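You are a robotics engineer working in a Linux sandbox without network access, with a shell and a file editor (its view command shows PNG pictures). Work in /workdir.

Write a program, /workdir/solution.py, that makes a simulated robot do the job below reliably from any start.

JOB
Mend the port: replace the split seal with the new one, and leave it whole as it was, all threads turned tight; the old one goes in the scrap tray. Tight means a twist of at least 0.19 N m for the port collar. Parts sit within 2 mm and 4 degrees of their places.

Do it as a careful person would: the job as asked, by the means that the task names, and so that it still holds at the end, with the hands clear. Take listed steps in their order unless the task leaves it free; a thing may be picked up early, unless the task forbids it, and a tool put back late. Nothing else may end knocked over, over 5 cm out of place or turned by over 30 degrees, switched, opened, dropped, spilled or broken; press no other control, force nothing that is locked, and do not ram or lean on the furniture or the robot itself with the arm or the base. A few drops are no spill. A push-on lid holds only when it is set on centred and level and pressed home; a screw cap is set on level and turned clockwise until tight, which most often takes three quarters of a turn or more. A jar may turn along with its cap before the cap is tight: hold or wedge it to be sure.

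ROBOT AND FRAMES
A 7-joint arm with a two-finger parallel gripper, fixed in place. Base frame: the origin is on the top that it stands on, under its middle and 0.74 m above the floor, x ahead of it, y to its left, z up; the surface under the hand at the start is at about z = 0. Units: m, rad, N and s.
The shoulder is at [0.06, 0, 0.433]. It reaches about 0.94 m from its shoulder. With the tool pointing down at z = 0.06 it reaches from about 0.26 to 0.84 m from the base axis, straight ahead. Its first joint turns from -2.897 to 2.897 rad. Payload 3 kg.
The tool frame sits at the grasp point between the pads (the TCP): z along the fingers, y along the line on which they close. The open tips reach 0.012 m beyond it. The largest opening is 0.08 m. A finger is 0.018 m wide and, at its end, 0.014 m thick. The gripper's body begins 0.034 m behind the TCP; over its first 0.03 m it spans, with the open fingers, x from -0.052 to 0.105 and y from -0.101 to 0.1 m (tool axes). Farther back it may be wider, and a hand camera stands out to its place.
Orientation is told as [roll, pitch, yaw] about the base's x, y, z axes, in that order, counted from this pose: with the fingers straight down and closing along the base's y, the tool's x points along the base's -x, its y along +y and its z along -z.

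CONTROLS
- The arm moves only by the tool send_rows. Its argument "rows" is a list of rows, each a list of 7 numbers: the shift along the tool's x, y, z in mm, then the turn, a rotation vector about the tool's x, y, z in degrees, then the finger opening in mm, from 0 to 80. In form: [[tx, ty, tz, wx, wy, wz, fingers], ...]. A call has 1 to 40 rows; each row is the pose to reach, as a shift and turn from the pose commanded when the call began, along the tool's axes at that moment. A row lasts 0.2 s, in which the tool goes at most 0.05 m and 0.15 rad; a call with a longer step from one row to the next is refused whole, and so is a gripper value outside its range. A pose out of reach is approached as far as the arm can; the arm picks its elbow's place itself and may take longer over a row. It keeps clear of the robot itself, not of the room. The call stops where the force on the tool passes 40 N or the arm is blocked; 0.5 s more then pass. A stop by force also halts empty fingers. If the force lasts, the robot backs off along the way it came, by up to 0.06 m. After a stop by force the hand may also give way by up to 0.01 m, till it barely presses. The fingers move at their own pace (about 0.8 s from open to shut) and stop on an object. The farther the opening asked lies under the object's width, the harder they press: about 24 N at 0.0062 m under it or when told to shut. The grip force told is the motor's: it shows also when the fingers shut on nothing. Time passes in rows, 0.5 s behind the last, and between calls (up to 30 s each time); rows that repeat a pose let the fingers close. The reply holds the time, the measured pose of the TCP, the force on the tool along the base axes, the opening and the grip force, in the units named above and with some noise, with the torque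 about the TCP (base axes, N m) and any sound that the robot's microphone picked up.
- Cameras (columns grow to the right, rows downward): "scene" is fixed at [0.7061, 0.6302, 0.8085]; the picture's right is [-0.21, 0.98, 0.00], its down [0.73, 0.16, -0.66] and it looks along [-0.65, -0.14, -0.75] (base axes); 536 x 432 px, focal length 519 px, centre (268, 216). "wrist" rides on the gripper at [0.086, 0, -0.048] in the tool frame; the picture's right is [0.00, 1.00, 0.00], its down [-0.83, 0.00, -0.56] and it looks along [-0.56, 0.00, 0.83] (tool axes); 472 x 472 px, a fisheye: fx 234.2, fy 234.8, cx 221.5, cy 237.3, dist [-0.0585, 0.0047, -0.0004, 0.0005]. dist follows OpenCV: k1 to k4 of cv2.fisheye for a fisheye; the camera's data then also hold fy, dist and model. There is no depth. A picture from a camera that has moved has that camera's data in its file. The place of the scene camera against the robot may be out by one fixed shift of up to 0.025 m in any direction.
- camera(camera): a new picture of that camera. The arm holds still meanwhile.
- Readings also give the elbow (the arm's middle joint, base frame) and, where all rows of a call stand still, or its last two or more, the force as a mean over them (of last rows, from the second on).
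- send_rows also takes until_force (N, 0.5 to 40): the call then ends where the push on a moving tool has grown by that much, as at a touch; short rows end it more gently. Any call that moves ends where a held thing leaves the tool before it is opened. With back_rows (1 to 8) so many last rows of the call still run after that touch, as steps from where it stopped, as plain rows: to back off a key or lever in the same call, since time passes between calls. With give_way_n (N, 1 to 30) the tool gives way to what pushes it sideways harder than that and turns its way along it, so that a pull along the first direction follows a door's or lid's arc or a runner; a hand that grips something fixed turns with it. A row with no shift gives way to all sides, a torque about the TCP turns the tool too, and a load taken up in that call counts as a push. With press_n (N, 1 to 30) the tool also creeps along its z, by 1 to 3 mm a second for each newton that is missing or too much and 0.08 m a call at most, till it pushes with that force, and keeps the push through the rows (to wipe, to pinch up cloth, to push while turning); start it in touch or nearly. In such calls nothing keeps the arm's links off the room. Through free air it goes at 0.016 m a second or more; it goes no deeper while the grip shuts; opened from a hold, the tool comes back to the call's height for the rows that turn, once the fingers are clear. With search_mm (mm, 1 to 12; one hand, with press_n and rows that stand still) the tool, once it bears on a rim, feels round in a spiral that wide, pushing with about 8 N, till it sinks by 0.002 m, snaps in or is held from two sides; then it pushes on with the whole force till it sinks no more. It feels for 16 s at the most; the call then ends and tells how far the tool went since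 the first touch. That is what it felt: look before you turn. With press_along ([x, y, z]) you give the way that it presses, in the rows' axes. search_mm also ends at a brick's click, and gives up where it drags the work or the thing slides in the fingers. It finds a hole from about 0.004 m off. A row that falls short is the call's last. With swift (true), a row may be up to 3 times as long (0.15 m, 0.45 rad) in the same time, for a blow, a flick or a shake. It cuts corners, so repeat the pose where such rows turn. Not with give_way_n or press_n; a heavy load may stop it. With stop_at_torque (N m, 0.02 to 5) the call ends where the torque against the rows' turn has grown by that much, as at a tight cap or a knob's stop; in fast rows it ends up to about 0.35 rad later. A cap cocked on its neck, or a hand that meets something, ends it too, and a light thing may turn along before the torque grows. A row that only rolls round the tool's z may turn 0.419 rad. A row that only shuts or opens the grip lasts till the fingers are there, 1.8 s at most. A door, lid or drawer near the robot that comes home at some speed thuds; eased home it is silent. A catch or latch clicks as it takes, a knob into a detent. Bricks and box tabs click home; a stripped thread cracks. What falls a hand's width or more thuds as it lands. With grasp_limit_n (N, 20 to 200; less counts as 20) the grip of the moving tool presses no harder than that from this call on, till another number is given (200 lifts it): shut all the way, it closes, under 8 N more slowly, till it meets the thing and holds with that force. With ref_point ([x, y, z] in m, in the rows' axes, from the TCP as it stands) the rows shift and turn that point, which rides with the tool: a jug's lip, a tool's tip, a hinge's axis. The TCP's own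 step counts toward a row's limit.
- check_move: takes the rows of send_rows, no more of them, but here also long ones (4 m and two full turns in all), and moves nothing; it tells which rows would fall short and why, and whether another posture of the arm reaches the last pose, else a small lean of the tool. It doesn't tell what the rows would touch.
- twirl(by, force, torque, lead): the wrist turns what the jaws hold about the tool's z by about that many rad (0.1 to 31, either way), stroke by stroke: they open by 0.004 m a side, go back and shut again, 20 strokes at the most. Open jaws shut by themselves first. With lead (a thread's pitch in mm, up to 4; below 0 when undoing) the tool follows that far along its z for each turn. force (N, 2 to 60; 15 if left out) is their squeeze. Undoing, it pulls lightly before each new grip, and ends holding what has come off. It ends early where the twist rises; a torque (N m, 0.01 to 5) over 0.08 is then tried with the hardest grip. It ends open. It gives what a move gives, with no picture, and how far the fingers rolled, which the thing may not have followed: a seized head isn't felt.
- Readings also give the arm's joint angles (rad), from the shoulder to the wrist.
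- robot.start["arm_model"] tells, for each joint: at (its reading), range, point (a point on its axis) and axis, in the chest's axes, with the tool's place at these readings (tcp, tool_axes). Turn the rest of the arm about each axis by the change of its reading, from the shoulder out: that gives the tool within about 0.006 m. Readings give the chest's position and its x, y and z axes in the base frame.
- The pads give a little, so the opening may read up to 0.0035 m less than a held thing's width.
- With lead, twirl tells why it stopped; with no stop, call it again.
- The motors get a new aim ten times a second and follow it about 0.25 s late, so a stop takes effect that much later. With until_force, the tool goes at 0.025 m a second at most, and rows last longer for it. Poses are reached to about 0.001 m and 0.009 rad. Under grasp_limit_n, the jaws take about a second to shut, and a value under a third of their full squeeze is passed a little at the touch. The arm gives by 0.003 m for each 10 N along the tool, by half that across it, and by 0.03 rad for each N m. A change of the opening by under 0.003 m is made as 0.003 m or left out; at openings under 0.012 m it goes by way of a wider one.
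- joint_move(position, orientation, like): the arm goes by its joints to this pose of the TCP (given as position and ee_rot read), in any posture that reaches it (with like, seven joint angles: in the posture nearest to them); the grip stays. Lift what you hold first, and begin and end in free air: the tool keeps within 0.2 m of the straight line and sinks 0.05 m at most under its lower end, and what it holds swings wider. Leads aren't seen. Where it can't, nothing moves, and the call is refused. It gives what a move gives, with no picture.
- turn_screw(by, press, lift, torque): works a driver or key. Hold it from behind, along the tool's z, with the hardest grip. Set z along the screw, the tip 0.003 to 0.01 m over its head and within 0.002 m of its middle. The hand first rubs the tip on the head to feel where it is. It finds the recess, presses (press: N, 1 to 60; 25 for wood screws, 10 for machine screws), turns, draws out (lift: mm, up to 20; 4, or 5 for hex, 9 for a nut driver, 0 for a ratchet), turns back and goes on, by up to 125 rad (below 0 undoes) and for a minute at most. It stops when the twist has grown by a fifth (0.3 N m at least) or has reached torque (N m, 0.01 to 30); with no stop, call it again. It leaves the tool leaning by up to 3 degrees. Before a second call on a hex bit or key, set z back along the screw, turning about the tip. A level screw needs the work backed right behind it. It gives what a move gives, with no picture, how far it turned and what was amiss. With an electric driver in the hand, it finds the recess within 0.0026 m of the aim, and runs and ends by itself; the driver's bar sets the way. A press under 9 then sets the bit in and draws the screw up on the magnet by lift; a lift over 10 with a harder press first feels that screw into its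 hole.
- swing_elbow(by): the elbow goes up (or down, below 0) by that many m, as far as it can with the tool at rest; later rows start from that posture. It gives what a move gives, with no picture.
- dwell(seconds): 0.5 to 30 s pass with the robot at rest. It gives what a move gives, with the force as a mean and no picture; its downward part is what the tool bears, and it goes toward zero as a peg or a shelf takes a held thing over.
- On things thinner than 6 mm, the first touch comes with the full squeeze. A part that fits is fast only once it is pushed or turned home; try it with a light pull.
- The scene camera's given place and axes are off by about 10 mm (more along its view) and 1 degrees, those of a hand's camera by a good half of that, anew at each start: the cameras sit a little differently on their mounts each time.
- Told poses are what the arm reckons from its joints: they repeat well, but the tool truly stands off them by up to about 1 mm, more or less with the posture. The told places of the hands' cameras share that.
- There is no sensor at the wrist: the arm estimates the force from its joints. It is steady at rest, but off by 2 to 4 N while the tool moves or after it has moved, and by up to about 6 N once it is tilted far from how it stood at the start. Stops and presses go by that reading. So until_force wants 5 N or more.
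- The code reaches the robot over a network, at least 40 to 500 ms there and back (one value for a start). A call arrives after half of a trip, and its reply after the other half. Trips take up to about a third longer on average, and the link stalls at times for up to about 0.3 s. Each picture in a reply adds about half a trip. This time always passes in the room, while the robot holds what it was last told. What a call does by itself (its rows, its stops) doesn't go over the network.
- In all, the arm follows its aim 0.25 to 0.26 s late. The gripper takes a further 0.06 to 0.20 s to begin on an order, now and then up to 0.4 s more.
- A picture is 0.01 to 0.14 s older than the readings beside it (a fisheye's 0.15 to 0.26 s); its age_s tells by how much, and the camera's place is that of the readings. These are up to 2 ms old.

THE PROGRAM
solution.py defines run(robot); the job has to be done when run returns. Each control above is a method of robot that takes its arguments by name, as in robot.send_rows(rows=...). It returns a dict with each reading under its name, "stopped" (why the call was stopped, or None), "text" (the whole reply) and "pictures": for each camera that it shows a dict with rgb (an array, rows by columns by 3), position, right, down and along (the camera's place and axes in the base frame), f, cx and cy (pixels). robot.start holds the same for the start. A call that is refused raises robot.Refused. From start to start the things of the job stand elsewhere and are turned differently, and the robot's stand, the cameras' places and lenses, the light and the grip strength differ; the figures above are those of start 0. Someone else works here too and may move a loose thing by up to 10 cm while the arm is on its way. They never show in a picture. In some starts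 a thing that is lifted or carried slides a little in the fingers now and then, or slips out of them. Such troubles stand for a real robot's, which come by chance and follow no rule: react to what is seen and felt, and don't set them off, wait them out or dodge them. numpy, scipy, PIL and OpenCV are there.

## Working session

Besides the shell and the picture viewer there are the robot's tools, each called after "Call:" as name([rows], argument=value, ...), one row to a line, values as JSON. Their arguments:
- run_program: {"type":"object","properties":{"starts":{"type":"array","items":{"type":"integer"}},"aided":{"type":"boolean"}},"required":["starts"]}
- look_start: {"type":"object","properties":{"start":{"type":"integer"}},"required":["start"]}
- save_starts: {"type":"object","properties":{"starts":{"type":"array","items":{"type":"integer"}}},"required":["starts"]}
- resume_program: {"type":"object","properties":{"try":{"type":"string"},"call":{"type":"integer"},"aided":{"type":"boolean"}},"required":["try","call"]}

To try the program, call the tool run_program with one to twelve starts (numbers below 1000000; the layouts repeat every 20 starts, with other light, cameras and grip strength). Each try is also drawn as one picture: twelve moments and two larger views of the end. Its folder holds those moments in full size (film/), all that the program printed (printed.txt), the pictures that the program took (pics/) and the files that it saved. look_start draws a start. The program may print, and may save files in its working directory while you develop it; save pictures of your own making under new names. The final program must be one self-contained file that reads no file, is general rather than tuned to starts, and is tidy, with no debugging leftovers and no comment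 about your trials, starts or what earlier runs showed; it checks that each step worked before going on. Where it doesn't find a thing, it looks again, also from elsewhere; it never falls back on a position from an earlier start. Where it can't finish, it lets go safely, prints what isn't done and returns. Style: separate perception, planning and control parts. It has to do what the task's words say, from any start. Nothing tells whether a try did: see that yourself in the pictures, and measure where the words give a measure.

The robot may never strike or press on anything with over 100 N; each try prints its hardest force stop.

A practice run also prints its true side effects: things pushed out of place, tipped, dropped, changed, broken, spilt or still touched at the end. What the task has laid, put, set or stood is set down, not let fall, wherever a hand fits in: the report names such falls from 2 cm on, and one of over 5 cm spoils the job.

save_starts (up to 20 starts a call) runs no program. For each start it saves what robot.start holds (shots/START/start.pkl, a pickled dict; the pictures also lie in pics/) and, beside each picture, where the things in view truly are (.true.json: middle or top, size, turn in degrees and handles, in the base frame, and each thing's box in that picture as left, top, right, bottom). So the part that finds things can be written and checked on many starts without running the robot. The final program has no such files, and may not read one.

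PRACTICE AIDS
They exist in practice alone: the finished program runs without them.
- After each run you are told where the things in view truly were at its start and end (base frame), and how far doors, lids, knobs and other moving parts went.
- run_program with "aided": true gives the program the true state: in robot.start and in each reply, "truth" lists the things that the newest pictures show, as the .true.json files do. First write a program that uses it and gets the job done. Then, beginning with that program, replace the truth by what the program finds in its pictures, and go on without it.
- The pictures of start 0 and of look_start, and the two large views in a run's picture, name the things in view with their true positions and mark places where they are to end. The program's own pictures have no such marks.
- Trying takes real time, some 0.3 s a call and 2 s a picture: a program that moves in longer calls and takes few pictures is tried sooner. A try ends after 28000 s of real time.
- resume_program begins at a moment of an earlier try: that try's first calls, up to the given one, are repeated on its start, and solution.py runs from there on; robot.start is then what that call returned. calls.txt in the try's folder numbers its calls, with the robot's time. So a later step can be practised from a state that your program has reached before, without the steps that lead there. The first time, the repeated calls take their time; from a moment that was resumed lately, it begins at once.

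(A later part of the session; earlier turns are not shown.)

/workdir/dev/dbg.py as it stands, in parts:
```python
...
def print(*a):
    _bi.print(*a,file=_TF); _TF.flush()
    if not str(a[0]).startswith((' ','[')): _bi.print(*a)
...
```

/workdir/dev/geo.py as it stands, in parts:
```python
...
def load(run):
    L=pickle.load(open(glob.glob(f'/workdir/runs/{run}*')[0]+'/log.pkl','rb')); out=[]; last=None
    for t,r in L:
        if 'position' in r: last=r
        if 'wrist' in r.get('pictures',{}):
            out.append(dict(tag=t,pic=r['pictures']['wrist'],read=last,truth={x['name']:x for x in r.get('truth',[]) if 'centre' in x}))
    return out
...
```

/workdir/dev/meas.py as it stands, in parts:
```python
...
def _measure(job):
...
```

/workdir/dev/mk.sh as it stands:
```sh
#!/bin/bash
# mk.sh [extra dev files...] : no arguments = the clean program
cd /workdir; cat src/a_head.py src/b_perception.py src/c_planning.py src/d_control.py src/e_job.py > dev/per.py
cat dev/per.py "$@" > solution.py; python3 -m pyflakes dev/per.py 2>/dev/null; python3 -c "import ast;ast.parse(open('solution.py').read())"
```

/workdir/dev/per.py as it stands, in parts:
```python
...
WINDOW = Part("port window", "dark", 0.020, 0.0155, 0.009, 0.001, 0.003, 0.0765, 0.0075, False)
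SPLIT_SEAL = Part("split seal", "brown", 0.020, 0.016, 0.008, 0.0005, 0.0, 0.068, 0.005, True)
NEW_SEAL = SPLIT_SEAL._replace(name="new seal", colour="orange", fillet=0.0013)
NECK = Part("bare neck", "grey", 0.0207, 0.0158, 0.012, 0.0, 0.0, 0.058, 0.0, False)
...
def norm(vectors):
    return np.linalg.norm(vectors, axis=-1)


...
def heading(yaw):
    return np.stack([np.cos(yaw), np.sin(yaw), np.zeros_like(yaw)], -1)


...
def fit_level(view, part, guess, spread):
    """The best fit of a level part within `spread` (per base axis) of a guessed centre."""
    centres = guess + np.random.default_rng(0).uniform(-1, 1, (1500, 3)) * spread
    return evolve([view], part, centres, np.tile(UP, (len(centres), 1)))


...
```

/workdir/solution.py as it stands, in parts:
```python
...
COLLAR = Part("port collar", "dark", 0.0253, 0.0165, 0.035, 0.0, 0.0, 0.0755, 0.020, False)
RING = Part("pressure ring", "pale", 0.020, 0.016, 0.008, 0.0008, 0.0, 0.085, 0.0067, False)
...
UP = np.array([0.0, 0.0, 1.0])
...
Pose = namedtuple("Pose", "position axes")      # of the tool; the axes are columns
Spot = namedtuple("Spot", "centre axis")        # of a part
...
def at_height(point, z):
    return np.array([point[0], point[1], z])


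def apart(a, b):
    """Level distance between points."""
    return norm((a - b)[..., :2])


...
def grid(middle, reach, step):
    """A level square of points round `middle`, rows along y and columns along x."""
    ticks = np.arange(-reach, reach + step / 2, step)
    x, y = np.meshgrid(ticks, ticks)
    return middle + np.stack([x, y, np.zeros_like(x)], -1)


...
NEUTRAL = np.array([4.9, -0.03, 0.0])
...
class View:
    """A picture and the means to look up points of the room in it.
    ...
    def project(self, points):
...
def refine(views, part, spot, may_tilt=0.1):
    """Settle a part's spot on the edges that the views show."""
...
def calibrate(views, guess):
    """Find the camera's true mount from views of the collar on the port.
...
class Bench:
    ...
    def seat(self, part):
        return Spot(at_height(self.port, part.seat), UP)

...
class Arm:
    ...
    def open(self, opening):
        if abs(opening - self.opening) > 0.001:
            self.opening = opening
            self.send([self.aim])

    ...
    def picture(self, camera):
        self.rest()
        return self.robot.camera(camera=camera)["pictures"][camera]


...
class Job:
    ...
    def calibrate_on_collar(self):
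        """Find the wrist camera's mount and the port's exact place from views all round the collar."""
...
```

Call:
run_program(starts=[224,225,226,227,228,229,230,231,232,233,234,235])

```text
start 224: the program ran to its end; ended at 924 s after 629 calls; force stops 0; side effects: none; picture: runs/070_start224/film.png
truly, at the start (base frame, m): new seal middle [0.397, 0.166, 0.012], turned 123.0 degrees; port window middle [0.52, 0.19, 0.076], turned 0.0 degrees; silver pressure ring middle [0.52, 0.19, 0.085], turned 0.0 degrees; port collar middle [0.52, 0.19, 0.076], turned 0.0 degrees; scrap tray top [0.72, 0.165, 0.012], turned 0.0 degrees; teal dive housing middle [0.52, 0.19, 0.039], turned 0.0 degrees
truly, at the end (base frame, m): port window middle [0.52, 0.19, 0.076], turned -120.0 degrees; silver pressure ring middle [0.52, 0.19, 0.085], turned -91.0 degrees; port collar middle [0.52, 0.19, 0.076], turned -46.0 degrees; split seal middle [0.721, 0.164, 0.016], turned 1.0 degrees; scrap tray top [0.72, 0.165, 0.012], turned 0.0 degrees; scrap tray middle [0.72, 0.165, 0.019], turned 0.0 degrees; teal dive housing middle [0.52, 0.19, 0.039], turned -1.0 degrees; housing repair board middle [0.52, 0.195, 0.008], turned 0.0 degrees; housing port leaflet middle [0.523, 0.451, 0.133], turned -1.0 degrees
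The port is mended.

start 225: the program ran to its end; ended at 768 s after 596 calls; force stops 0; side effects: none; picture: runs/070_start225/film.png
truly, at the start (base frame, m): new seal middle [0.432, 0.191, 0.012], turned -47.0 degrees; port window middle [0.47, 0.29, 0.076], turned 0.0 degrees; silver pressure ring middle [0.47, 0.29, 0.085], turned 0.0 degrees; port collar middle [0.47, 0.29, 0.076], turned 0.0 degrees; scrap tray top [0.67, 0.265, 0.012], turned 0.0 degrees
truly, at the end (base frame, m): port window middle [0.471, 0.29, 0.076], turned -180.0 degrees; silver pressure ring middle [0.471, 0.29, 0.085], turned 14.0 degrees; port collar middle [0.47, 0.29, 0.076], turned -99.0 degrees; split seal middle [0.67, 0.266, 0.016], turned 139.0 degrees; scrap tray top [0.67, 0.265, 0.012], turned 0.0 degrees; teal dive housing middle [0.47, 0.29, 0.039], turned -1.0 degrees; scrap tray middle [0.67, 0.265, 0.019], turned 0.0 degrees; housing repair board middle [0.47, 0.295, 0.008], turned 0.0 degrees; housing port leaflet middle [0.391, 0.553, 0.133], turned 0.0 degrees
The port is mended.

start 226: the program ran to its end; ended at 950 s after 574 calls; force stops 0; side effects: none; picture: runs/070_start226/film.png
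truly, at the start (base frame, m): new seal middle [0.321, 0.263, 0.012], turned -12.0 degrees; port window middle [0.52, 0.24, 0.076], turned 0.0 degrees; silver pressure ring middle [0.52, 0.24, 0.085], turned 0.0 degrees; port collar middle [0.52, 0.24, 0.076], turned 0.0 degrees; scrap tray top [0.72, 0.215, 0.012], turned 0.0 degrees; teal dive housing middle [0.52, 0.24, 0.039], turned 0.0 degrees; housing repair board middle [0.52, 0.245, 0.008], turned 0.0 degrees; scrap tray middle [0.72, 0.215, 0.019], turned 0.0 degrees
truly, at the end (base frame, m): port window middle [0.52, 0.239, 0.076], turned -179.0 degrees; silver pressure ring middle [0.52, 0.24, 0.085], turned -1.0 degrees; port collar middle [0.52, 0.24, 0.076], turned -83.0 degrees; split seal middle [0.72, 0.216, 0.016], turned 135.0 degrees; scrap tray top [0.721, 0.215, 0.012], turned 0.0 degrees; teal dive housing middle [0.52, 0.24, 0.039], turned -1.0 degrees; scrap tray middle [0.721, 0.215, 0.019], turned 0.0 degrees; housing repair board middle [0.52, 0.245, 0.008], turned 0.0 degrees; housing port leaflet middle [0.5, 0.516, 0.133], turned -4.0 degrees
Trying again: the part slipped out of the fingers.
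Trying again: the port collar has slid in the fingers.
The port is mended.

start 227: the program ran to its end; ended at 926 s after 648 calls; force stops 0; side effects: none; picture: runs/070_start227/film.png
truly, at the start (base frame, m): new seal middle [0.233, 0.262, 0.011], turned -59.0 degrees; port window middle [0.52, 0.29, 0.076], turned 0.0 degrees; silver pressure ring middle [0.52, 0.29, 0.085], turned 0.0 degrees; port collar middle [0.52, 0.29, 0.076], turned 0.0 degrees; scrap tray top [0.72, 0.265, 0.012], turned 0.0 degrees; housing port leaflet middle [0.598, 0.542, 0.133], turned 0.0 degrees; teal dive housing middle [0.52, 0.29, 0.039], turned 0.0 degrees
truly, at the end (base frame, m): port window middle [0.521, 0.289, 0.076], turned -180.0 degrees; silver pressure ring middle [0.521, 0.289, 0.085], turned 14.0 degrees; port collar middle [0.52, 0.29, 0.076], turned -97.0 degrees; split seal middle [0.721, 0.265, 0.016], turned 141.0 degrees; scrap tray top [0.72, 0.265, 0.012], turned 0.0 degrees; scrap tray middle [0.72, 0.265, 0.019], turned 0.0 degrees; teal dive housing middle [0.52, 0.29, 0.039], turned -1.0 degrees; housing repair board middle [0.52, 0.295, 0.008], turned 0.0 degrees; housing port leaflet middle [0.598, 0.542, 0.133], turned 0.0 degrees
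The port is mended.

start 228: the program ran to its end; ended at 964 s after 648 calls; force stops 0; side effects: none; picture: runs/070_start228/film.png
truly, at the start (base frame, m): new seal middle [0.257, 0.21, 0.012], turned -176.0 degrees; port window middle [0.52, 0.19, 0.076], turned 0.0 degrees; silver pressure ring middle [0.52, 0.19, 0.085], turned 0.0 degrees; port collar middle [0.52, 0.19, 0.076], turned 0.0 degrees; scrap tray top [0.72, 0.165, 0.012], turned 0.0 degrees; teal dive housing middle [0.52, 0.19, 0.039], turned 0.0 degrees; housing repair board middle [0.52, 0.195, 0.008], turned 0.0 degrees; scrap tray middle [0.72, 0.165, 0.019], turned 0.0 degrees; housing port leaflet middle [0.536, 0.456, 0.133], turned 2.0 degrees
truly, at the end (base frame, m): port window middle [0.52, 0.189, 0.076], turned 180.0 degrees; silver pressure ring middle [0.52, 0.189, 0.085], turned -150.0 degrees; port collar middle [0.52, 0.19, 0.076], turned -89.0 degrees; split seal middle [0.721, 0.164, 0.016], turned 69.0 degrees; scrap tray top [0.72, 0.165, 0.012], turned 0.0 degrees; scrap tray middle [0.72, 0.165, 0.019], turned 0.0 degrees; teal dive housing middle [0.52, 0.19, 0.039], turned -1.0 degrees; housing repair board middle [0.52, 0.195, 0.008], turned 0.0 degrees; housing port leaflet middle [0.536, 0.456, 0.133], turned 2.0 degrees
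Trying again: the part slipped out of the fingers.
The port is mended.

start 229: the program ran to its end; ended at 1131 s after 747 calls; force stops 0; side effects: none; picture: runs/070_start229/film.png
truly, at the start (base frame, m): new seal middle [0.015, -0.253, 0.01], turned -35.0 degrees; port window middle [0.14, -0.42, 0.076], turned -90.0 degrees; silver pressure ring middle [0.14, -0.42, 0.085], turned -90.0 degrees; port collar middle [0.14, -0.42, 0.076], turned -90.0 degrees; split seal middle [0.14, -0.42, 0.068], turned -90.0 degrees; scrap tray top [0.115, -0.62, 0.012], turned -90.0 degrees; housing port leaflet middle [0.393, -0.366, 0.133], turned -91.0 degrees; teal dive housing middle [0.14, -0.42, 0.039], turned -90.0 degrees; housing repair board middle [0.145, -0.42, 0.008], turned -90.0 degrees
truly, at the end (base frame, m): port window middle [0.14, -0.419, 0.076], turned -55.0 degrees; silver pressure ring middle [0.14, -0.42, 0.085], turned -46.0 degrees; port collar middle [0.14, -0.42, 0.076], turned -50.0 degrees; split seal middle [0.115, -0.62, 0.016], turned 39.0 degrees; scrap tray top [0.115, -0.62, 0.012], turned -90.0 degrees; scrap tray middle [0.115, -0.62, 0.019], turned -90.0 degrees; teal dive housing middle [0.14, -0.42, 0.039], turned -91.0 degrees; housing repair board middle [0.145, -0.42, 0.008], turned -90.0 degrees; housing port leaflet middle [0.393, -0.366, 0.133], turned -91.0 degrees
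Trying again: the pressure ring has slid in the fingers.
The port is mended.

start 230: the program ran to its end; ended at 1006 s after 761 calls; force stops 0; side effects: none; picture: runs/070_start230/film.png
truly, at the start (base frame, m): new seal middle [0.009, 0.336, 0.012], turned -180.0 degrees; port window middle [0.163, 0.431, 0.076], turned 45.0 degrees; silver pressure ring middle [0.163, 0.431, 0.085], turned 45.0 degrees; port collar middle [0.163, 0.431, 0.076], turned 45.0 degrees; scrap tray top [0.322, 0.555, 0.012], turned 45.0 degrees; teal dive housing middle [0.163, 0.431, 0.039], turned 45.0 degrees; housing repair board middle [0.159, 0.435, 0.008], turned 45.0 degrees; scrap tray middle [0.322, 0.555, 0.019], turned 45.0 degrees; housing port leaflet middle [-0.005, 0.662, 0.133], turned 48.0 degrees
truly, at the end (base frame, m): port window middle [0.162, 0.432, 0.076], turned -136.0 degrees; silver pressure ring middle [0.162, 0.432, 0.085], turned 55.0 degrees; port collar middle [0.162, 0.431, 0.076], turned -15.0 degrees; split seal middle [0.32, 0.556, 0.016], turned -145.0 degrees; scrap tray top [0.322, 0.555, 0.012], turned 45.0 degrees; scrap tray middle [0.322, 0.555, 0.019], turned 45.0 degrees; teal dive housing middle [0.162, 0.431, 0.039], turned 44.0 degrees; housing repair board middle [0.159, 0.435, 0.008], turned 45.0 degrees; housing port leaflet middle [-0.005, 0.662, 0.133], turned 48.0 degrees
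Trying again: the part slipped out of the fingers.
Trying again: the part slipped out of the fingers.
The port is mended.

start 231: the program ran to its end; ended at 716 s after 549 calls; force stops 0; side effects: none; picture: runs/070_start231/film.png
truly, at the start (base frame, m): new seal middle [0.022, 0.354, 0.012], turned 18.0 degrees; port window middle [0.163, 0.573, 0.076], turned 45.0 degrees; silver pressure ring middle [0.163, 0.573, 0.085], turned 45.0 degrees; port collar middle [0.163, 0.573, 0.076], turned 45.0 degrees; scrap tray top [0.322, 0.697, 0.012], turned 45.0 degrees; teal dive housing middle [0.163, 0.573, 0.039], turned 45.0 degrees; housing repair board middle [0.159, 0.576, 0.008], turned 45.0 degrees; scrap tray middle [0.322, 0.697, 0.019], turned 45.0 degrees; housing port leaflet middle [-0.024, 0.745, 0.133], turned 43.0 degrees
truly, at the end (base frame, m): port window middle [0.162, 0.574, 0.076], turned -147.0 degrees; silver pressure ring middle [0.163, 0.574, 0.085], turned 45.0 degrees; port collar middle [0.163, 0.573, 0.076], turned -58.0 degrees; split seal middle [0.322, 0.698, 0.016], turned -154.0 degrees; scrap tray top [0.322, 0.698, 0.012], turned 45.0 degrees; scrap tray middle [0.322, 0.698, 0.019], turned 45.0 degrees; teal dive housing middle [0.163, 0.573, 0.039], turned 44.0 degrees; housing repair board middle [0.159, 0.576, 0.008], turned 45.0 degrees; housing port leaflet middle [-0.024, 0.745, 0.133], turned 43.0 degrees
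The port is mended.

start 232: the program ran to its end; ended at 789 s after 585 calls; force stops 0; side effects: none; picture: runs/070_start232/film.png
truly, at the start (base frame, m): new seal middle [0.306, 0.223, 0.012], turned 78.0 degrees; port window middle [0.52, 0.19, 0.076], turned 0.0 degrees; silver pressure ring middle [0.52, 0.19, 0.085], turned 0.0 degrees; port collar middle [0.52, 0.19, 0.076], turned 0.0 degrees; scrap tray top [0.72, 0.165, 0.012], turned 0.0 degrees; housing port leaflet middle [0.576, 0.444, 0.133], turned -2.0 degrees
truly, at the end (base frame, m): port window middle [0.52, 0.189, 0.076], turned 179.0 degrees; silver pressure ring middle [0.52, 0.189, 0.085], turned 14.0 degrees; port collar middle [0.52, 0.19, 0.076], turned -84.0 degrees; split seal middle [0.721, 0.164, 0.016], turned 130.0 degrees; scrap tray top [0.721, 0.165, 0.012], turned 0.0 degrees; scrap tray middle [0.721, 0.165, 0.019], turned 0.0 degrees; teal dive housing middle [0.52, 0.19, 0.039], turned -1.0 degrees; housing repair board middle [0.52, 0.195, 0.008], turned 0.0 degrees; housing port leaflet middle [0.576, 0.444, 0.133], turned -2.0 degrees
The port is mended.

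start 233: the program ran to its end; ended at 904 s after 667 calls; force stops 0; side effects: none; picture: runs/070_start233/film.png
truly, at the start (base frame, m): new seal middle [0.328, 0.164, 0.012], turned -7.0 degrees; port window middle [0.42, 0.24, 0.076], turned 0.0 degrees; silver pressure ring middle [0.42, 0.24, 0.085], turned 0.0 degrees; port collar middle [0.42, 0.24, 0.076], turned 0.0 degrees; split seal middle [0.42, 0.24, 0.068], turned 0.0 degrees; scrap tray top [0.62, 0.215, 0.012], turned 0.0 degrees; teal dive housing middle [0.42, 0.24, 0.039], turned 0.0 degrees; scrap tray middle [0.62, 0.215, 0.019], turned 0.0 degrees; housing repair board middle [0.42, 0.245, 0.008], turned 0.0 degrees
truly, at the end (base frame, m): port window middle [0.42, 0.241, 0.076], turned 179.0 degrees; silver pressure ring middle [0.419, 0.242, 0.085], turned -154.0 degrees; port collar middle [0.42, 0.24, 0.076], turned -99.0 degrees; split seal middle [0.62, 0.216, 0.016], turned 131.0 degrees; scrap tray top [0.62, 0.215, 0.012], turned 0.0 degrees; scrap tray middle [0.62, 0.215, 0.019], turned 0.0 degrees; teal dive housing middle [0.42, 0.24, 0.039], turned -1.0 degrees; housing repair board middle [0.42, 0.245, 0.008], turned 0.0 degrees; housing port leaflet middle [0.403, 0.507, 0.133], turned -2.0 degrees
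The port is mended.

start 234: the program ran to its end; ended at 910 s after 722 calls; force stops 0; side effects: none; picture: runs/070_start234/film.png
truly, at the start (base frame, m): new seal middle [0.302, 0.179, 0.012], turned 61.0 degrees; port window middle [0.52, 0.29, 0.076], turned 0.0 degrees; silver pressure ring middle [0.52, 0.29, 0.085], turned 0.0 degrees; port collar middle [0.52, 0.29, 0.076], turned 0.0 degrees; scrap tray top [0.72, 0.265, 0.012], turned 0.0 degrees; teal dive housing middle [0.52, 0.29, 0.039], turned 0.0 degrees; housing repair board middle [0.52, 0.295, 0.008], turned 0.0 degrees
truly, at the end (base frame, m): port window middle [0.52, 0.29, 0.076], turned 174.0 degrees; silver pressure ring middle [0.52, 0.29, 0.085], turned -151.0 degrees; port collar middle [0.52, 0.29, 0.076], turned -100.0 degrees; split seal middle [0.721, 0.265, 0.016], turned 119.0 degrees; scrap tray top [0.721, 0.265, 0.012], turned 0.0 degrees; teal dive housing middle [0.52, 0.29, 0.039], turned -1.0 degrees; scrap tray middle [0.721, 0.265, 0.019], turned 0.0 degrees; housing repair board middle [0.52, 0.295, 0.008], turned 0.0 degrees; housing port leaflet middle [0.586, 0.537, 0.133], turned 0.0 degrees
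The port is mended.

start 235: the program ran to its end; ended at 749 s after 567 calls; force stops 0; side effects: none; picture: runs/070_start235/film.png
truly, at the start (base frame, m): new seal middle [0.283, 0.154, 0.012], turned 156.0 degrees; port window middle [0.52, 0.19, 0.076], turned 0.0 degrees; port collar middle [0.52, 0.19, 0.076], turned 0.0 degrees; scrap tray top [0.72, 0.165, 0.012], turned 0.0 degrees; housing port leaflet middle [0.502, 0.456, 0.133], turned 4.0 degrees; teal dive housing middle [0.52, 0.19, 0.039], turned 0.0 degrees
truly, at the end (base frame, m): port window middle [0.521, 0.19, 0.076], turned 177.0 degrees; silver pressure ring middle [0.521, 0.19, 0.085], turned 16.0 degrees; port collar middle [0.52, 0.19, 0.076], turned -93.0 degrees; split seal middle [0.721, 0.165, 0.016], turned 137.0 degrees; scrap tray top [0.72, 0.165, 0.012], turned 0.0 degrees; scrap tray middle [0.72, 0.165, 0.019], turned 0.0 degrees; teal dive housing middle [0.52, 0.19, 0.039], turned -1.0 degrees; housing repair board middle [0.52, 0.195, 0.008], turned 0.0 degrees; housing port leaflet middle [0.502, 0.456, 0.133], turned 4.0 degrees
The port is mended.
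```

```bash
cd /workdir; cmp solution.py runs/070_start233/solution.py && echo same; cat dev/meas.py; echo ------; cat dev/rect0.py; echo ------; tail -4 runs/070_start233/calls.txt | cut -c1-150; cat dev/stage.py
```

```text
same


# ---- dev: overhead pictures of the finished port ----
def _measure(job):
    b=job.bench; views=[]
    job.arm.travel(at_level(job.arm.aim,max(job.arm.aim.position[2],0.2)),0.03)
    for yaw in bearing(b.port)+WRIST_MIDDLE+np.array([-0.75,-0.25,0.25,0.75])*np.pi:
        pose=upright(at_height(b.port,0.125)+CAMERA[0]*heading(yaw),yaw)
        if choose(b,pose,[(pose,0.0)],job.arm.opening) is not None:
            v=job.look_from(pose); views.append((v.picture,v.tool,v.opening))
    import pickle; pickle.dump(dict(port=b.port,mount=job.mount,views=[(p,tuple(t),o) for p,t,o in views]),open('meas.pkl','wb'))
------
import pickle,glob,numpy as np,cv2,sys,json
sys.path.insert(0,'dev'); import per; from per import *
np.set_printoptions(precision=2,suppress=True,linewidth=200)
M=pickle.load(open('runs/053_start206/meas.pkl','rb'))
views=[View(p,M['mount'],NEUTRAL,Pose(*t),o) for p,t,o in M['views']]
mount,c,miss=calibrate(views,at_height(M['port'],COLLAR.seat))
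first=[]
for f in sorted(glob.glob('runs/052_start206/pics/*_wrist.png'),key=lambda f:int(f.split('/')[-1].split('_')[0]))[:16]:
    j=json.load(open(f[:-4]+'.json')); p={k:(np.array(v) if isinstance(v,list) else v) for k,v in j.items()}; p['rgb']=cv2.imread(f)[:,:,::-1]
    if apart(p['position'],c)<0.01 and p['position'][2]<0.21: first.append(View(p,mount)); print(f,p['position'])
def polar(v):
    c1=refine([v],COLLAR,Spot(c,UP),0.0).spot.centre
    a=np.linspace(0,2*np.pi,300); r=np.arange(0.010,0.019,0.00005)
    z=v.project(at_height(c1,0.089)+r[:,None,None]*heading(a)[None])
    im=cv2.remap(v.picture['rgb'][:,:,::-1].copy(),z.real.astype(np.float32),z.imag.astype(np.float32),cv2.INTER_CUBIC)
    im=(255*(im/255)**0.6).astype(np.uint8)
    for k in range(1,9): im[k*20,::10]=(0,0,255) if k!=6 else (0,255,255); im[k*20,1::10]=im[k*20,0]
    return im
cv2.imwrite('dev/v.png',np.vstack([np.hstack([polar(v) for v in (first*4)[:4]]),np.hstack([polar(v) for v in views])]))
------
664 901.5 s dwell
665 901.7 s camera
666 903.1 s send_rows
667 904.1 s send_rows
# stage.py GLOB : rounded offsets (outward, sideways) of ring and window from the housing at stages of the rebuild
import sys,glob,pickle,numpy as np
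np.set_printoptions(precision=2,suppress=True,linewidth=200,sign=' ',floatmode='fixed')
S={}; drift=[]
for d in sorted(glob.glob('runs/'+sys.argv[1])):
    try: L=pickle.load(open(d+'/log.pkl','rb'))
    except Exception: continue
    st={}; T={}
    for i,(tag,r) in enumerate(L):
        T={t['name']:np.array(t['centre'])*1e3 for t in r.get('truth',[]) if 'centre' in t}
        if not all(n in T for n in('teal dive housing','silver pressure ring','port window')): continue
        h=T['teal dive housing']; o=(h[:2]-(60,0))/np.linalg.norm(h[:2]-(60,0)); A=np.array([o,(-o[1],o[0])])
        v=np.r_[A@(T['silver pressure ring']-h)[:2],A@(T['port window']-h)[:2]]
        if abs(v).max()>5: continue
        if 'fit:pressure ring/find' in tag: st['1 placed']=v
        if 'line_up' in tag: st['2 lined up']=v
        if tag.endswith('feel_top:pressure ring/feel'): st['3 touched']=v
        if tag.endswith('feel_top:pressure ring'):
            st['4 pressed']=v
            if r['args'].get('until_force')==8: drift.append(A@(np.array(r['position'])-L[i-1][1]['position'])[:2]*1e3)
        if 'fit:port collar/find' in tag: st['5 collar on']=v
        if 'make_fast:port collar' in tag: st['6 tight']=v
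    for k,v in st.items(): S.setdefault(k,[]).append(v)
for k in sorted(S):
    a=np.array(S[k]); print(k.ljust(12),len(a),'ring mean',a.mean(0)[:2],'rms %.2f'%np.sqrt((a[:,:2]**2).sum(1).mean()),' window mean',a.mean(0)[2:],'rms %.2f'%np.sqrt((a[:,2:]**2).sum(1).mean()))
if drift: print('press drift',np.mean(drift,0),np.std(drift,0))
```

View /workdir/runs/070_start233/film.png

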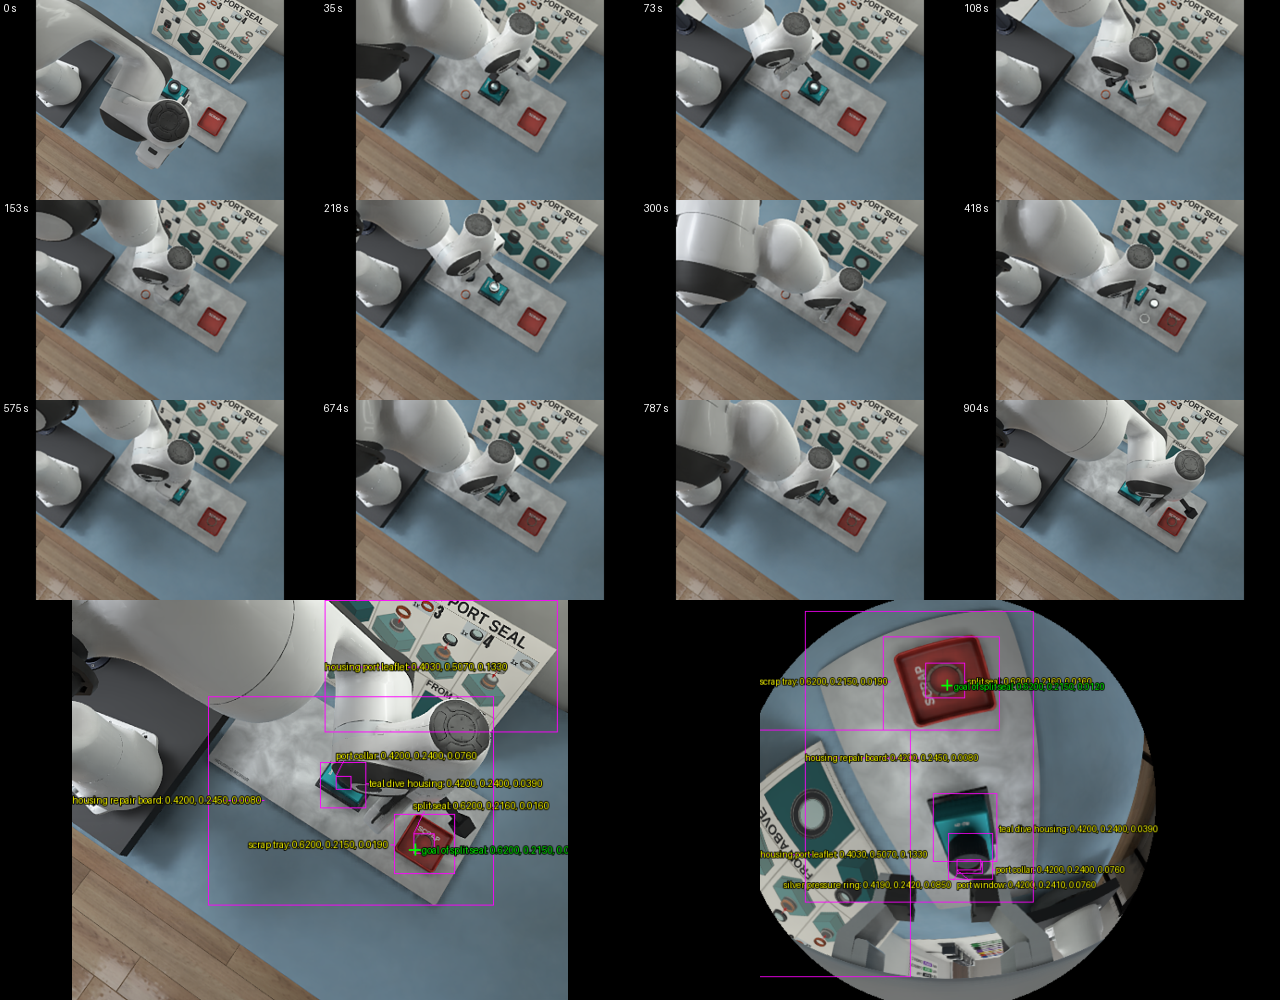

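```bash
cd /workdir && cp solution.py dev/final_v6.py && cat > dev/meas_run.py <<'E'


def run(robot):
    job=Job(robot); b=job.bench
    b.port=np.array([0.42,0.24,0.0]); b.yaw=0.0; b.spots={COLLAR:b.seat(COLLAR)}; b.leaflet=np.array([0,0.15,0.0])
    job.arm.open(0.06)
    job.calibrate_on_collar(); print(job.mount,b.port)
    _measure(job)
E
dev/mk.sh dev/meas.py dev/meas_run.py
```

```text
(no output)
```

Call:
resume_program(try="070_start233", call=667)

```text
start 233: the program ran to its end; ended at 981 s after 58 calls; force stops 0; side effects: none; picture: runs/071_start233/film.png
truly, at the start (base frame, m): new seal middle [0.328, 0.164, 0.012], turned -7.0 degrees; port window middle [0.42, 0.24, 0.076], turned 0.0 degrees; silver pressure ring middle [0.42, 0.24, 0.085], turned 0.0 degrees; port collar middle [0.42, 0.24, 0.076], turned 0.0 degrees; split seal middle [0.42, 0.24, 0.068], turned 0.0 degrees; scrap tray top [0.62, 0.215, 0.012], turned 0.0 degrees; teal dive housing middle [0.42, 0.24, 0.039], turned 0.0 degrees; scrap tray middle [0.62, 0.215, 0.019], turned 0.0 degrees; housing repair board middle [0.42, 0.245, 0.008], turned 0.0 degrees
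truly, at the end (base frame, m): new seal middle [0.42, 0.24, 0.068], turned 113.0 degrees; port window middle [0.42, 0.241, 0.076], turned 179.0 degrees; silver pressure ring middle [0.419, 0.242, 0.085], turned -154.0 degrees; port collar middle [0.42, 0.24, 0.076], turned -99.0 degrees; split seal middle [0.62, 0.216, 0.016], turned 131.0 degrees; scrap tray top [0.62, 0.215, 0.012], turned 0.0 degrees; teal dive housing middle [0.42, 0.24, 0.039], turned -1.0 degrees; housing repair board middle [0.42, 0.245, 0.008], turned 0.0 degrees; scrap tray middle [0.62, 0.215, 0.019], turned 0.0 degrees; housing port leaflet middle [0.403, 0.507, 0.133], turned -2.0 degrees
[ 0.00255886  0.00097912  0.01323128  0.00591749 -0.00071546  0.00332283] [0.42053167 0.24046884 0.        ]
```

```bash
cd /workdir && dev/mk.sh && cmp solution.py runs/070_start233/solution.py && echo "clean v6 restored"; cat > dev/rect1.py <<'E'
import pickle,glob,numpy as np,cv2,sys,json
sys.path.insert(0,'dev'); import per; from per import *
np.set_printoptions(precision=2,suppress=True,linewidth=200)
M=pickle.load(open('runs/071_start233/meas.pkl','rb'))
views=[View(p,M['mount'],NEUTRAL,Pose(*t),o) for p,t,o in M['views']]
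mount,c,miss=calibrate(views,at_height(M['port'],COLLAR.seat)); print(len(views),c*1e3,miss)
first=[]
for f in sorted(glob.glob('runs/070_start233/pics/*_wrist.png'),key=lambda f:int(f.split('/')[-1].split('_')[0])):
    j=json.load(open(f[:-4]+'.json')); p={k:(np.array(v) if isinstance(v,list) else v) for k,v in j.items()}; p['rgb']=cv2.imread(f)[:,:,::-1]
    if apart(p['position'],c)<0.01 and p['position'][2]<0.21: first.append(View(p,mount)); print(f[-14:],(p['position']*1e3).round(),end='; ')
def top(v,part=COLLAR):
    c1=refine([v],part,Spot(at_height(c,part.seat),UP),0.0).spot.centre
    z=v.project(grid(at_height(c1,0.089),0.03,0.0002))[::-1]
    im=cv2.remap(v.picture['rgb'][:,:,::-1].copy(),z.real.astype(np.float32),z.imag.astype(np.float32),cv2.INTER_CUBIC)
    return (255*(im/255)**0.6).astype(np.uint8)
cv2.imwrite('dev/v.png',np.vstack([np.hstack([top(first[0]),top(first[-3],RING),top(first[-2],RING),top(first[-1])]),np.hstack([top(v) for v in (views*2)[:4]])]))
E
python3 dev/rect1.py
```

```text
clean v6 restored
4 [420.54 240.36  75.5 ] 0.1902896449469328
/022_wrist.png [414. 243. 198.]; /036_wrist.png [413. 243. 198.]; /053_wrist.png [413. 243. 198.]; /098_wrist.png [421. 241. 183.]; /183_wrist.png [421. 241. 192.]; /220_wrist.png [421. 241. 185.]; /253_wrist.png [421. 240. 176.]; /320_wrist.png [420. 241. 136.]; /345_wrist.png [421. 242. 179.]; /394_wrist.png [421. 242. 146.]; /407_wrist.png [420. 242. 185.]; /437_wrist.png [421. 241. 154.]; /450_wrist.png [421. 242. 192.]; /500_wrist.png [420. 243. 163.]; /517_wrist.png [420. 242. 188.]; 
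```

View /workdir/dev/v.png

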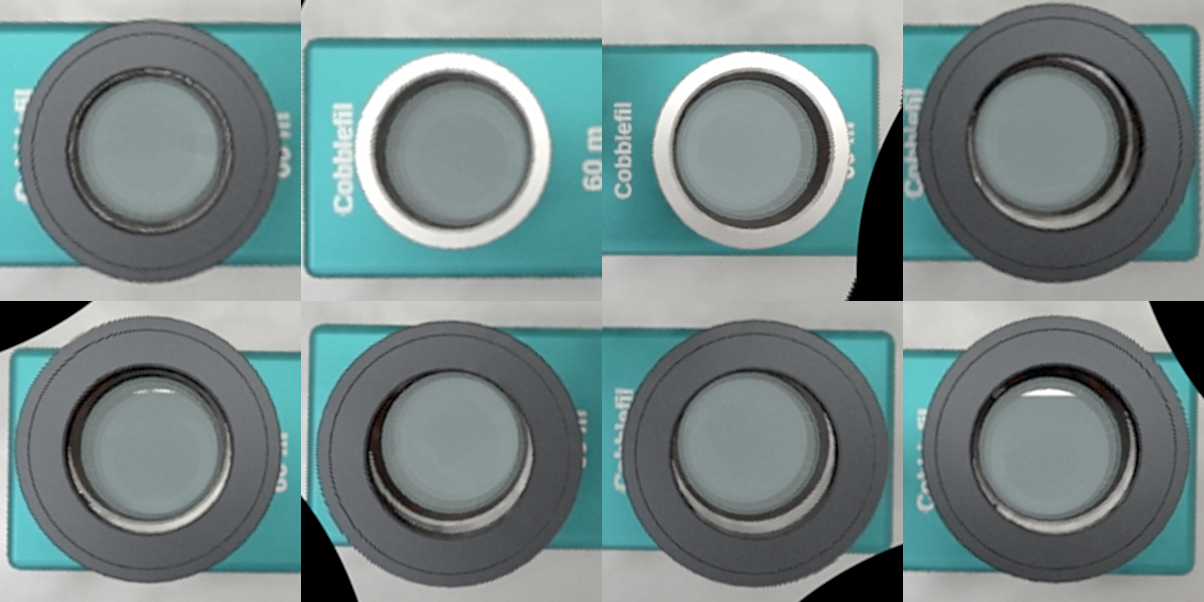

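```bash
cd /workdir && cat >> dev/rect1.py <<'E'
print()
def polar(v):
    c1=refine([v],COLLAR,Spot(c,UP),0.0).spot.centre
    a=np.linspace(0,2*np.pi,300); r=np.arange(0.010,0.019,0.00005)
    z=v.project(at_height(c,0.089)+r[:,None,None]*heading(a)[None])
    im=cv2.remap(v.picture['rgb'][:,:,::-1].copy(),z.real.astype(np.float32),z.imag.astype(np.float32),cv2.INTER_CUBIC)
    g=im.astype(float).mean(2); s=cv2.GaussianBlur(g,(0,0),2); d=np.diff(s,axis=0)
    k=slice(60,135); e=r[k][d[k].argmax(0)]; w=d[k].max(0); good=(w>0.5*w.max())&(abs(a-4.9)<1.1)
    A=np.c_[np.cos(a),np.sin(a)][good]; x=np.linalg.lstsq(A,e[good]-0.016,rcond=None)[0]
    print('least inner radius %.2f'%(1e3*np.percentile(e[good],10)),'offset',x*1e3,'|%.2f|'%(1e3*norm(x)),good.sum())
    im=(255*(im/255)**0.6).astype(np.uint8)
    for k in range(1,9): im[k*20,::10]=(0,0,255) if k!=6 else (0,255,255); im[k*20,1::10]=im[k*20,0]
    return im
cv2.imwrite('dev/v.png',np.vstack([np.hstack([polar(v) for v in first[:4]]),np.hstack([polar(v) for v in views])]))
for v,part in zip(first,[COLLAR]*4+[RING,WINDOW,SPLIT_SEAL,NECK,NEW_SEAL,NEW_SEAL,WINDOW,WINDOW,RING,RING,COLLAR]):
    f=fit_level(v,part,at_height(c,part.seat+(0.004 if v is first[-1] else 0)),(0.009,0.009,0.002)); print(part.name,(f.spot.centre-c)[:2]*1e3,'z %.1f e%.2f'%(f.spot.centre[2]*1e3,f.edge),'yaw',np.round(np.arctan2(*v.picture['right'][1::-1]),1))
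E
python3 dev/rect1.py | tail -24
```

```text
4 [420.54 240.36  75.5 ] 0.1902896449469328
/022_wrist.png [414. 243. 198.]; /036_wrist.png [413. 243. 198.]; /053_wrist.png [413. 243. 198.]; /098_wrist.png [421. 241. 183.]; /183_wrist.png [421. 241. 192.]; /220_wrist.png [421. 241. 185.]; /253_wrist.png [421. 240. 176.]; /320_wrist.png [420. 241. 136.]; /345_wrist.png [421. 242. 179.]; /394_wrist.png [421. 242. 146.]; /407_wrist.png [420. 242. 185.]; /437_wrist.png [421. 241. 154.]; /450_wrist.png [421. 242. 192.]; /500_wrist.png [420. 243. 163.]; /517_wrist.png [420. 242. 188.]; 
least inner radius 15.50 offset [-0.06  0.5 ] |0.51| 69
least inner radius 15.85 offset [0.03 0.07] |0.08| 92Traceback (most recent call last):
  File "/workdir/dev/rect1.py", line 30, in <module>
    cv2.imwrite('dev/v.png',np.vstack([np.hstack([polar(v) for v in first[:4]]),np.hstack([polar(v) for v in views])]))
                                                  ~~~~~^^^
  File "/workdir/dev/rect1.py", line 26, in polar
    print('least inner radius %.2f'%(1e3*np.percentile(e[good],10)),'offset',x*1e3,'|%.2f|'%(1e3*norm(x)),good.sum())
                                         ~~~~~~~~~~~~~^^^^^^^^^^^^
    return _quantile_unchecked(
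        a, q, axis, out, overwrite_input, method, keepdims, weights)
    return _ureduce(a,
                    func=_quantile_ureduce_func,
    ...<5 lines>...
                    overwrite_input=overwrite_input,
                    method=method)
    r = func(a, **kwargs)
    result = _quantile(arr,
                       quantiles=q,
    ...<2 lines>...
                       out=out,
                       weights=wgt)
    slices_having_nans = np.isnan(arr[-1, ...])
                                  ~~~^^^^^^^^^
IndexError: index -1 is out of bounds for axis 0 with size 0
```

View /workdir/dev/v.png

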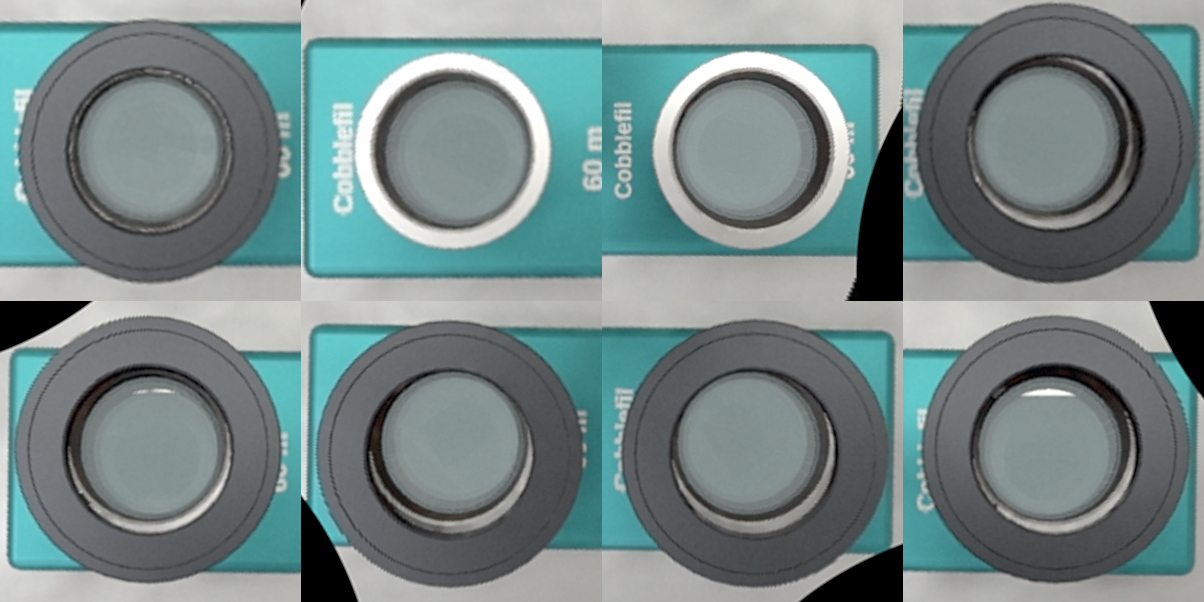

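```bash
cd /workdir && sed -i 's/^cv2.imwrite(.dev\/v.png.,np.vstack(\[np.hstack(\[polar(v) for v in first\[:4\]\]),np.hstack(\[polar(v) for v in views\])\]))/cv2.imwrite("dev\/v.png",np.hstack([polar(v) for v in views]))/' dev/rect1.py && python3 dev/rect1.py 2>&1 | tail -19
```

```text
least inner radius 14.07 offset [0.1  1.71] |1.71| 105
least inner radius 14.00 offset [-0.47  2.02] |2.08| 105
least inner radius 13.85 offset [-0.43  2.18] |2.22| 105
least inner radius 14.10 offset [-0.73  1.65] |1.81| 95
port collar [0.06 0.01] z 75.6 e0.75 yaw 1.4
port collar [ 0.07 -0.3 ] z 75.6 e0.74 yaw 3.0
port collar [0.5  0.09] z 75.8 e0.76 yaw -1.8
port collar [ 0.52 -0.13] z 75.6 e0.76 yaw -1.0
pressure ring [1.12 0.84] z 83.4 e0.88 yaw -1.8
port window [0.62 1.09] z 77.2 e0.80 yaw -1.6
split seal [-0.13  0.93] z 67.7 e0.85 yaw 1.6
bare neck [0.22 0.68] z 57.0 e0.72 yaw -1.3
new seal [0.31 1.21] z 71.5 e0.88 yaw -1.3
new seal [0.11 1.  ] z 68.4 e0.79 yaw 1.6
port window [-0.56  1.21] z 77.3 e0.76 yaw 1.6
port window [0.01 1.28] z 77.0 e0.71 yaw 1.0
pressure ring [-1.    2.06] z 83.4 e0.87 yaw 1.0
pressure ring [-0.16  0.86] z 84.5 e0.83 yaw -1.8
port collar [-0.27  0.62] z 80.1 e0.70 yaw -1.8
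```

```bash
cd /workdir; sed -n '488,520p' runs/070_start233/calls.txt | tr '\n' ';'; ls runs/070_start233/pics | grep -E "^(49|50|51|52).*png" | tr '\n' ' '; cat > /tmp/g.py <<'E'
exec(open('dev/rect1.py').read().split('def top')[0].replace("print(f[-14:]","0 and print(f[-14:]"))
def load(n):
    f=f'runs/070_start233/pics/{n}_wrist.png'; j=json.load(open(f[:-4]+'.json')); p={k:(np.array(v) if isinstance(v,list) else v) for k,v in j.items()}; p['rgb']=cv2.imread(f)[:,:,::-1]; return p
fs=[f.split('/')[-1][:3] for f in sorted(glob.glob('runs/070_start233/pics/*_wrist.png')) if 484<int(f.split('/')[-1][:3])<525]
print(fs); cv2.imwrite('dev/v.png',np.hstack([load(n)['rgb'][:,:,::-1] for n in fs[-5:-1]])[60:420])
E
python3 /tmp/g.py
```

```text
488 680.5 s send_rows;489 686.1 s send_rows;490 687.2 s send_rows;491 689.4 s send_rows;492 691.2 s send_rows;493 692.1 s send_rows;494 693.0 s send_rows;495 693.8 s send_rows;496 694.7 s send_rows;497 695.5 s send_rows;498 696.4 s send_rows;499 697.3 s send_rows;500 698.2 s send_rows;501 699.1 s send_rows;502 699.9 s send_rows;503 700.8 s send_rows;504 701.7 s send_rows;505 702.5 s send_rows;506 703.4 s send_rows;507 704.3 s send_rows;508 705.1 s send_rows;509 706.0 s send_rows;510 706.9 s send_rows;511 707.8 s send_rows;512 708.6 s send_rows;513 709.5 s send_rows;514 710.4 s send_rows;515 711.3 s send_rows;516 712.2 s send_rows;517 713.0 s send_rows;518 713.9 s send_rows;519 714.8 s send_rows;520 715.6 s send_rows;500_wrist.png 507_wrist.png 517_wrist.png 525_wrist.png 4 [420.54 240.36  75.5 ] 0.1902896449469328
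['489', '500', '507', '517']
```

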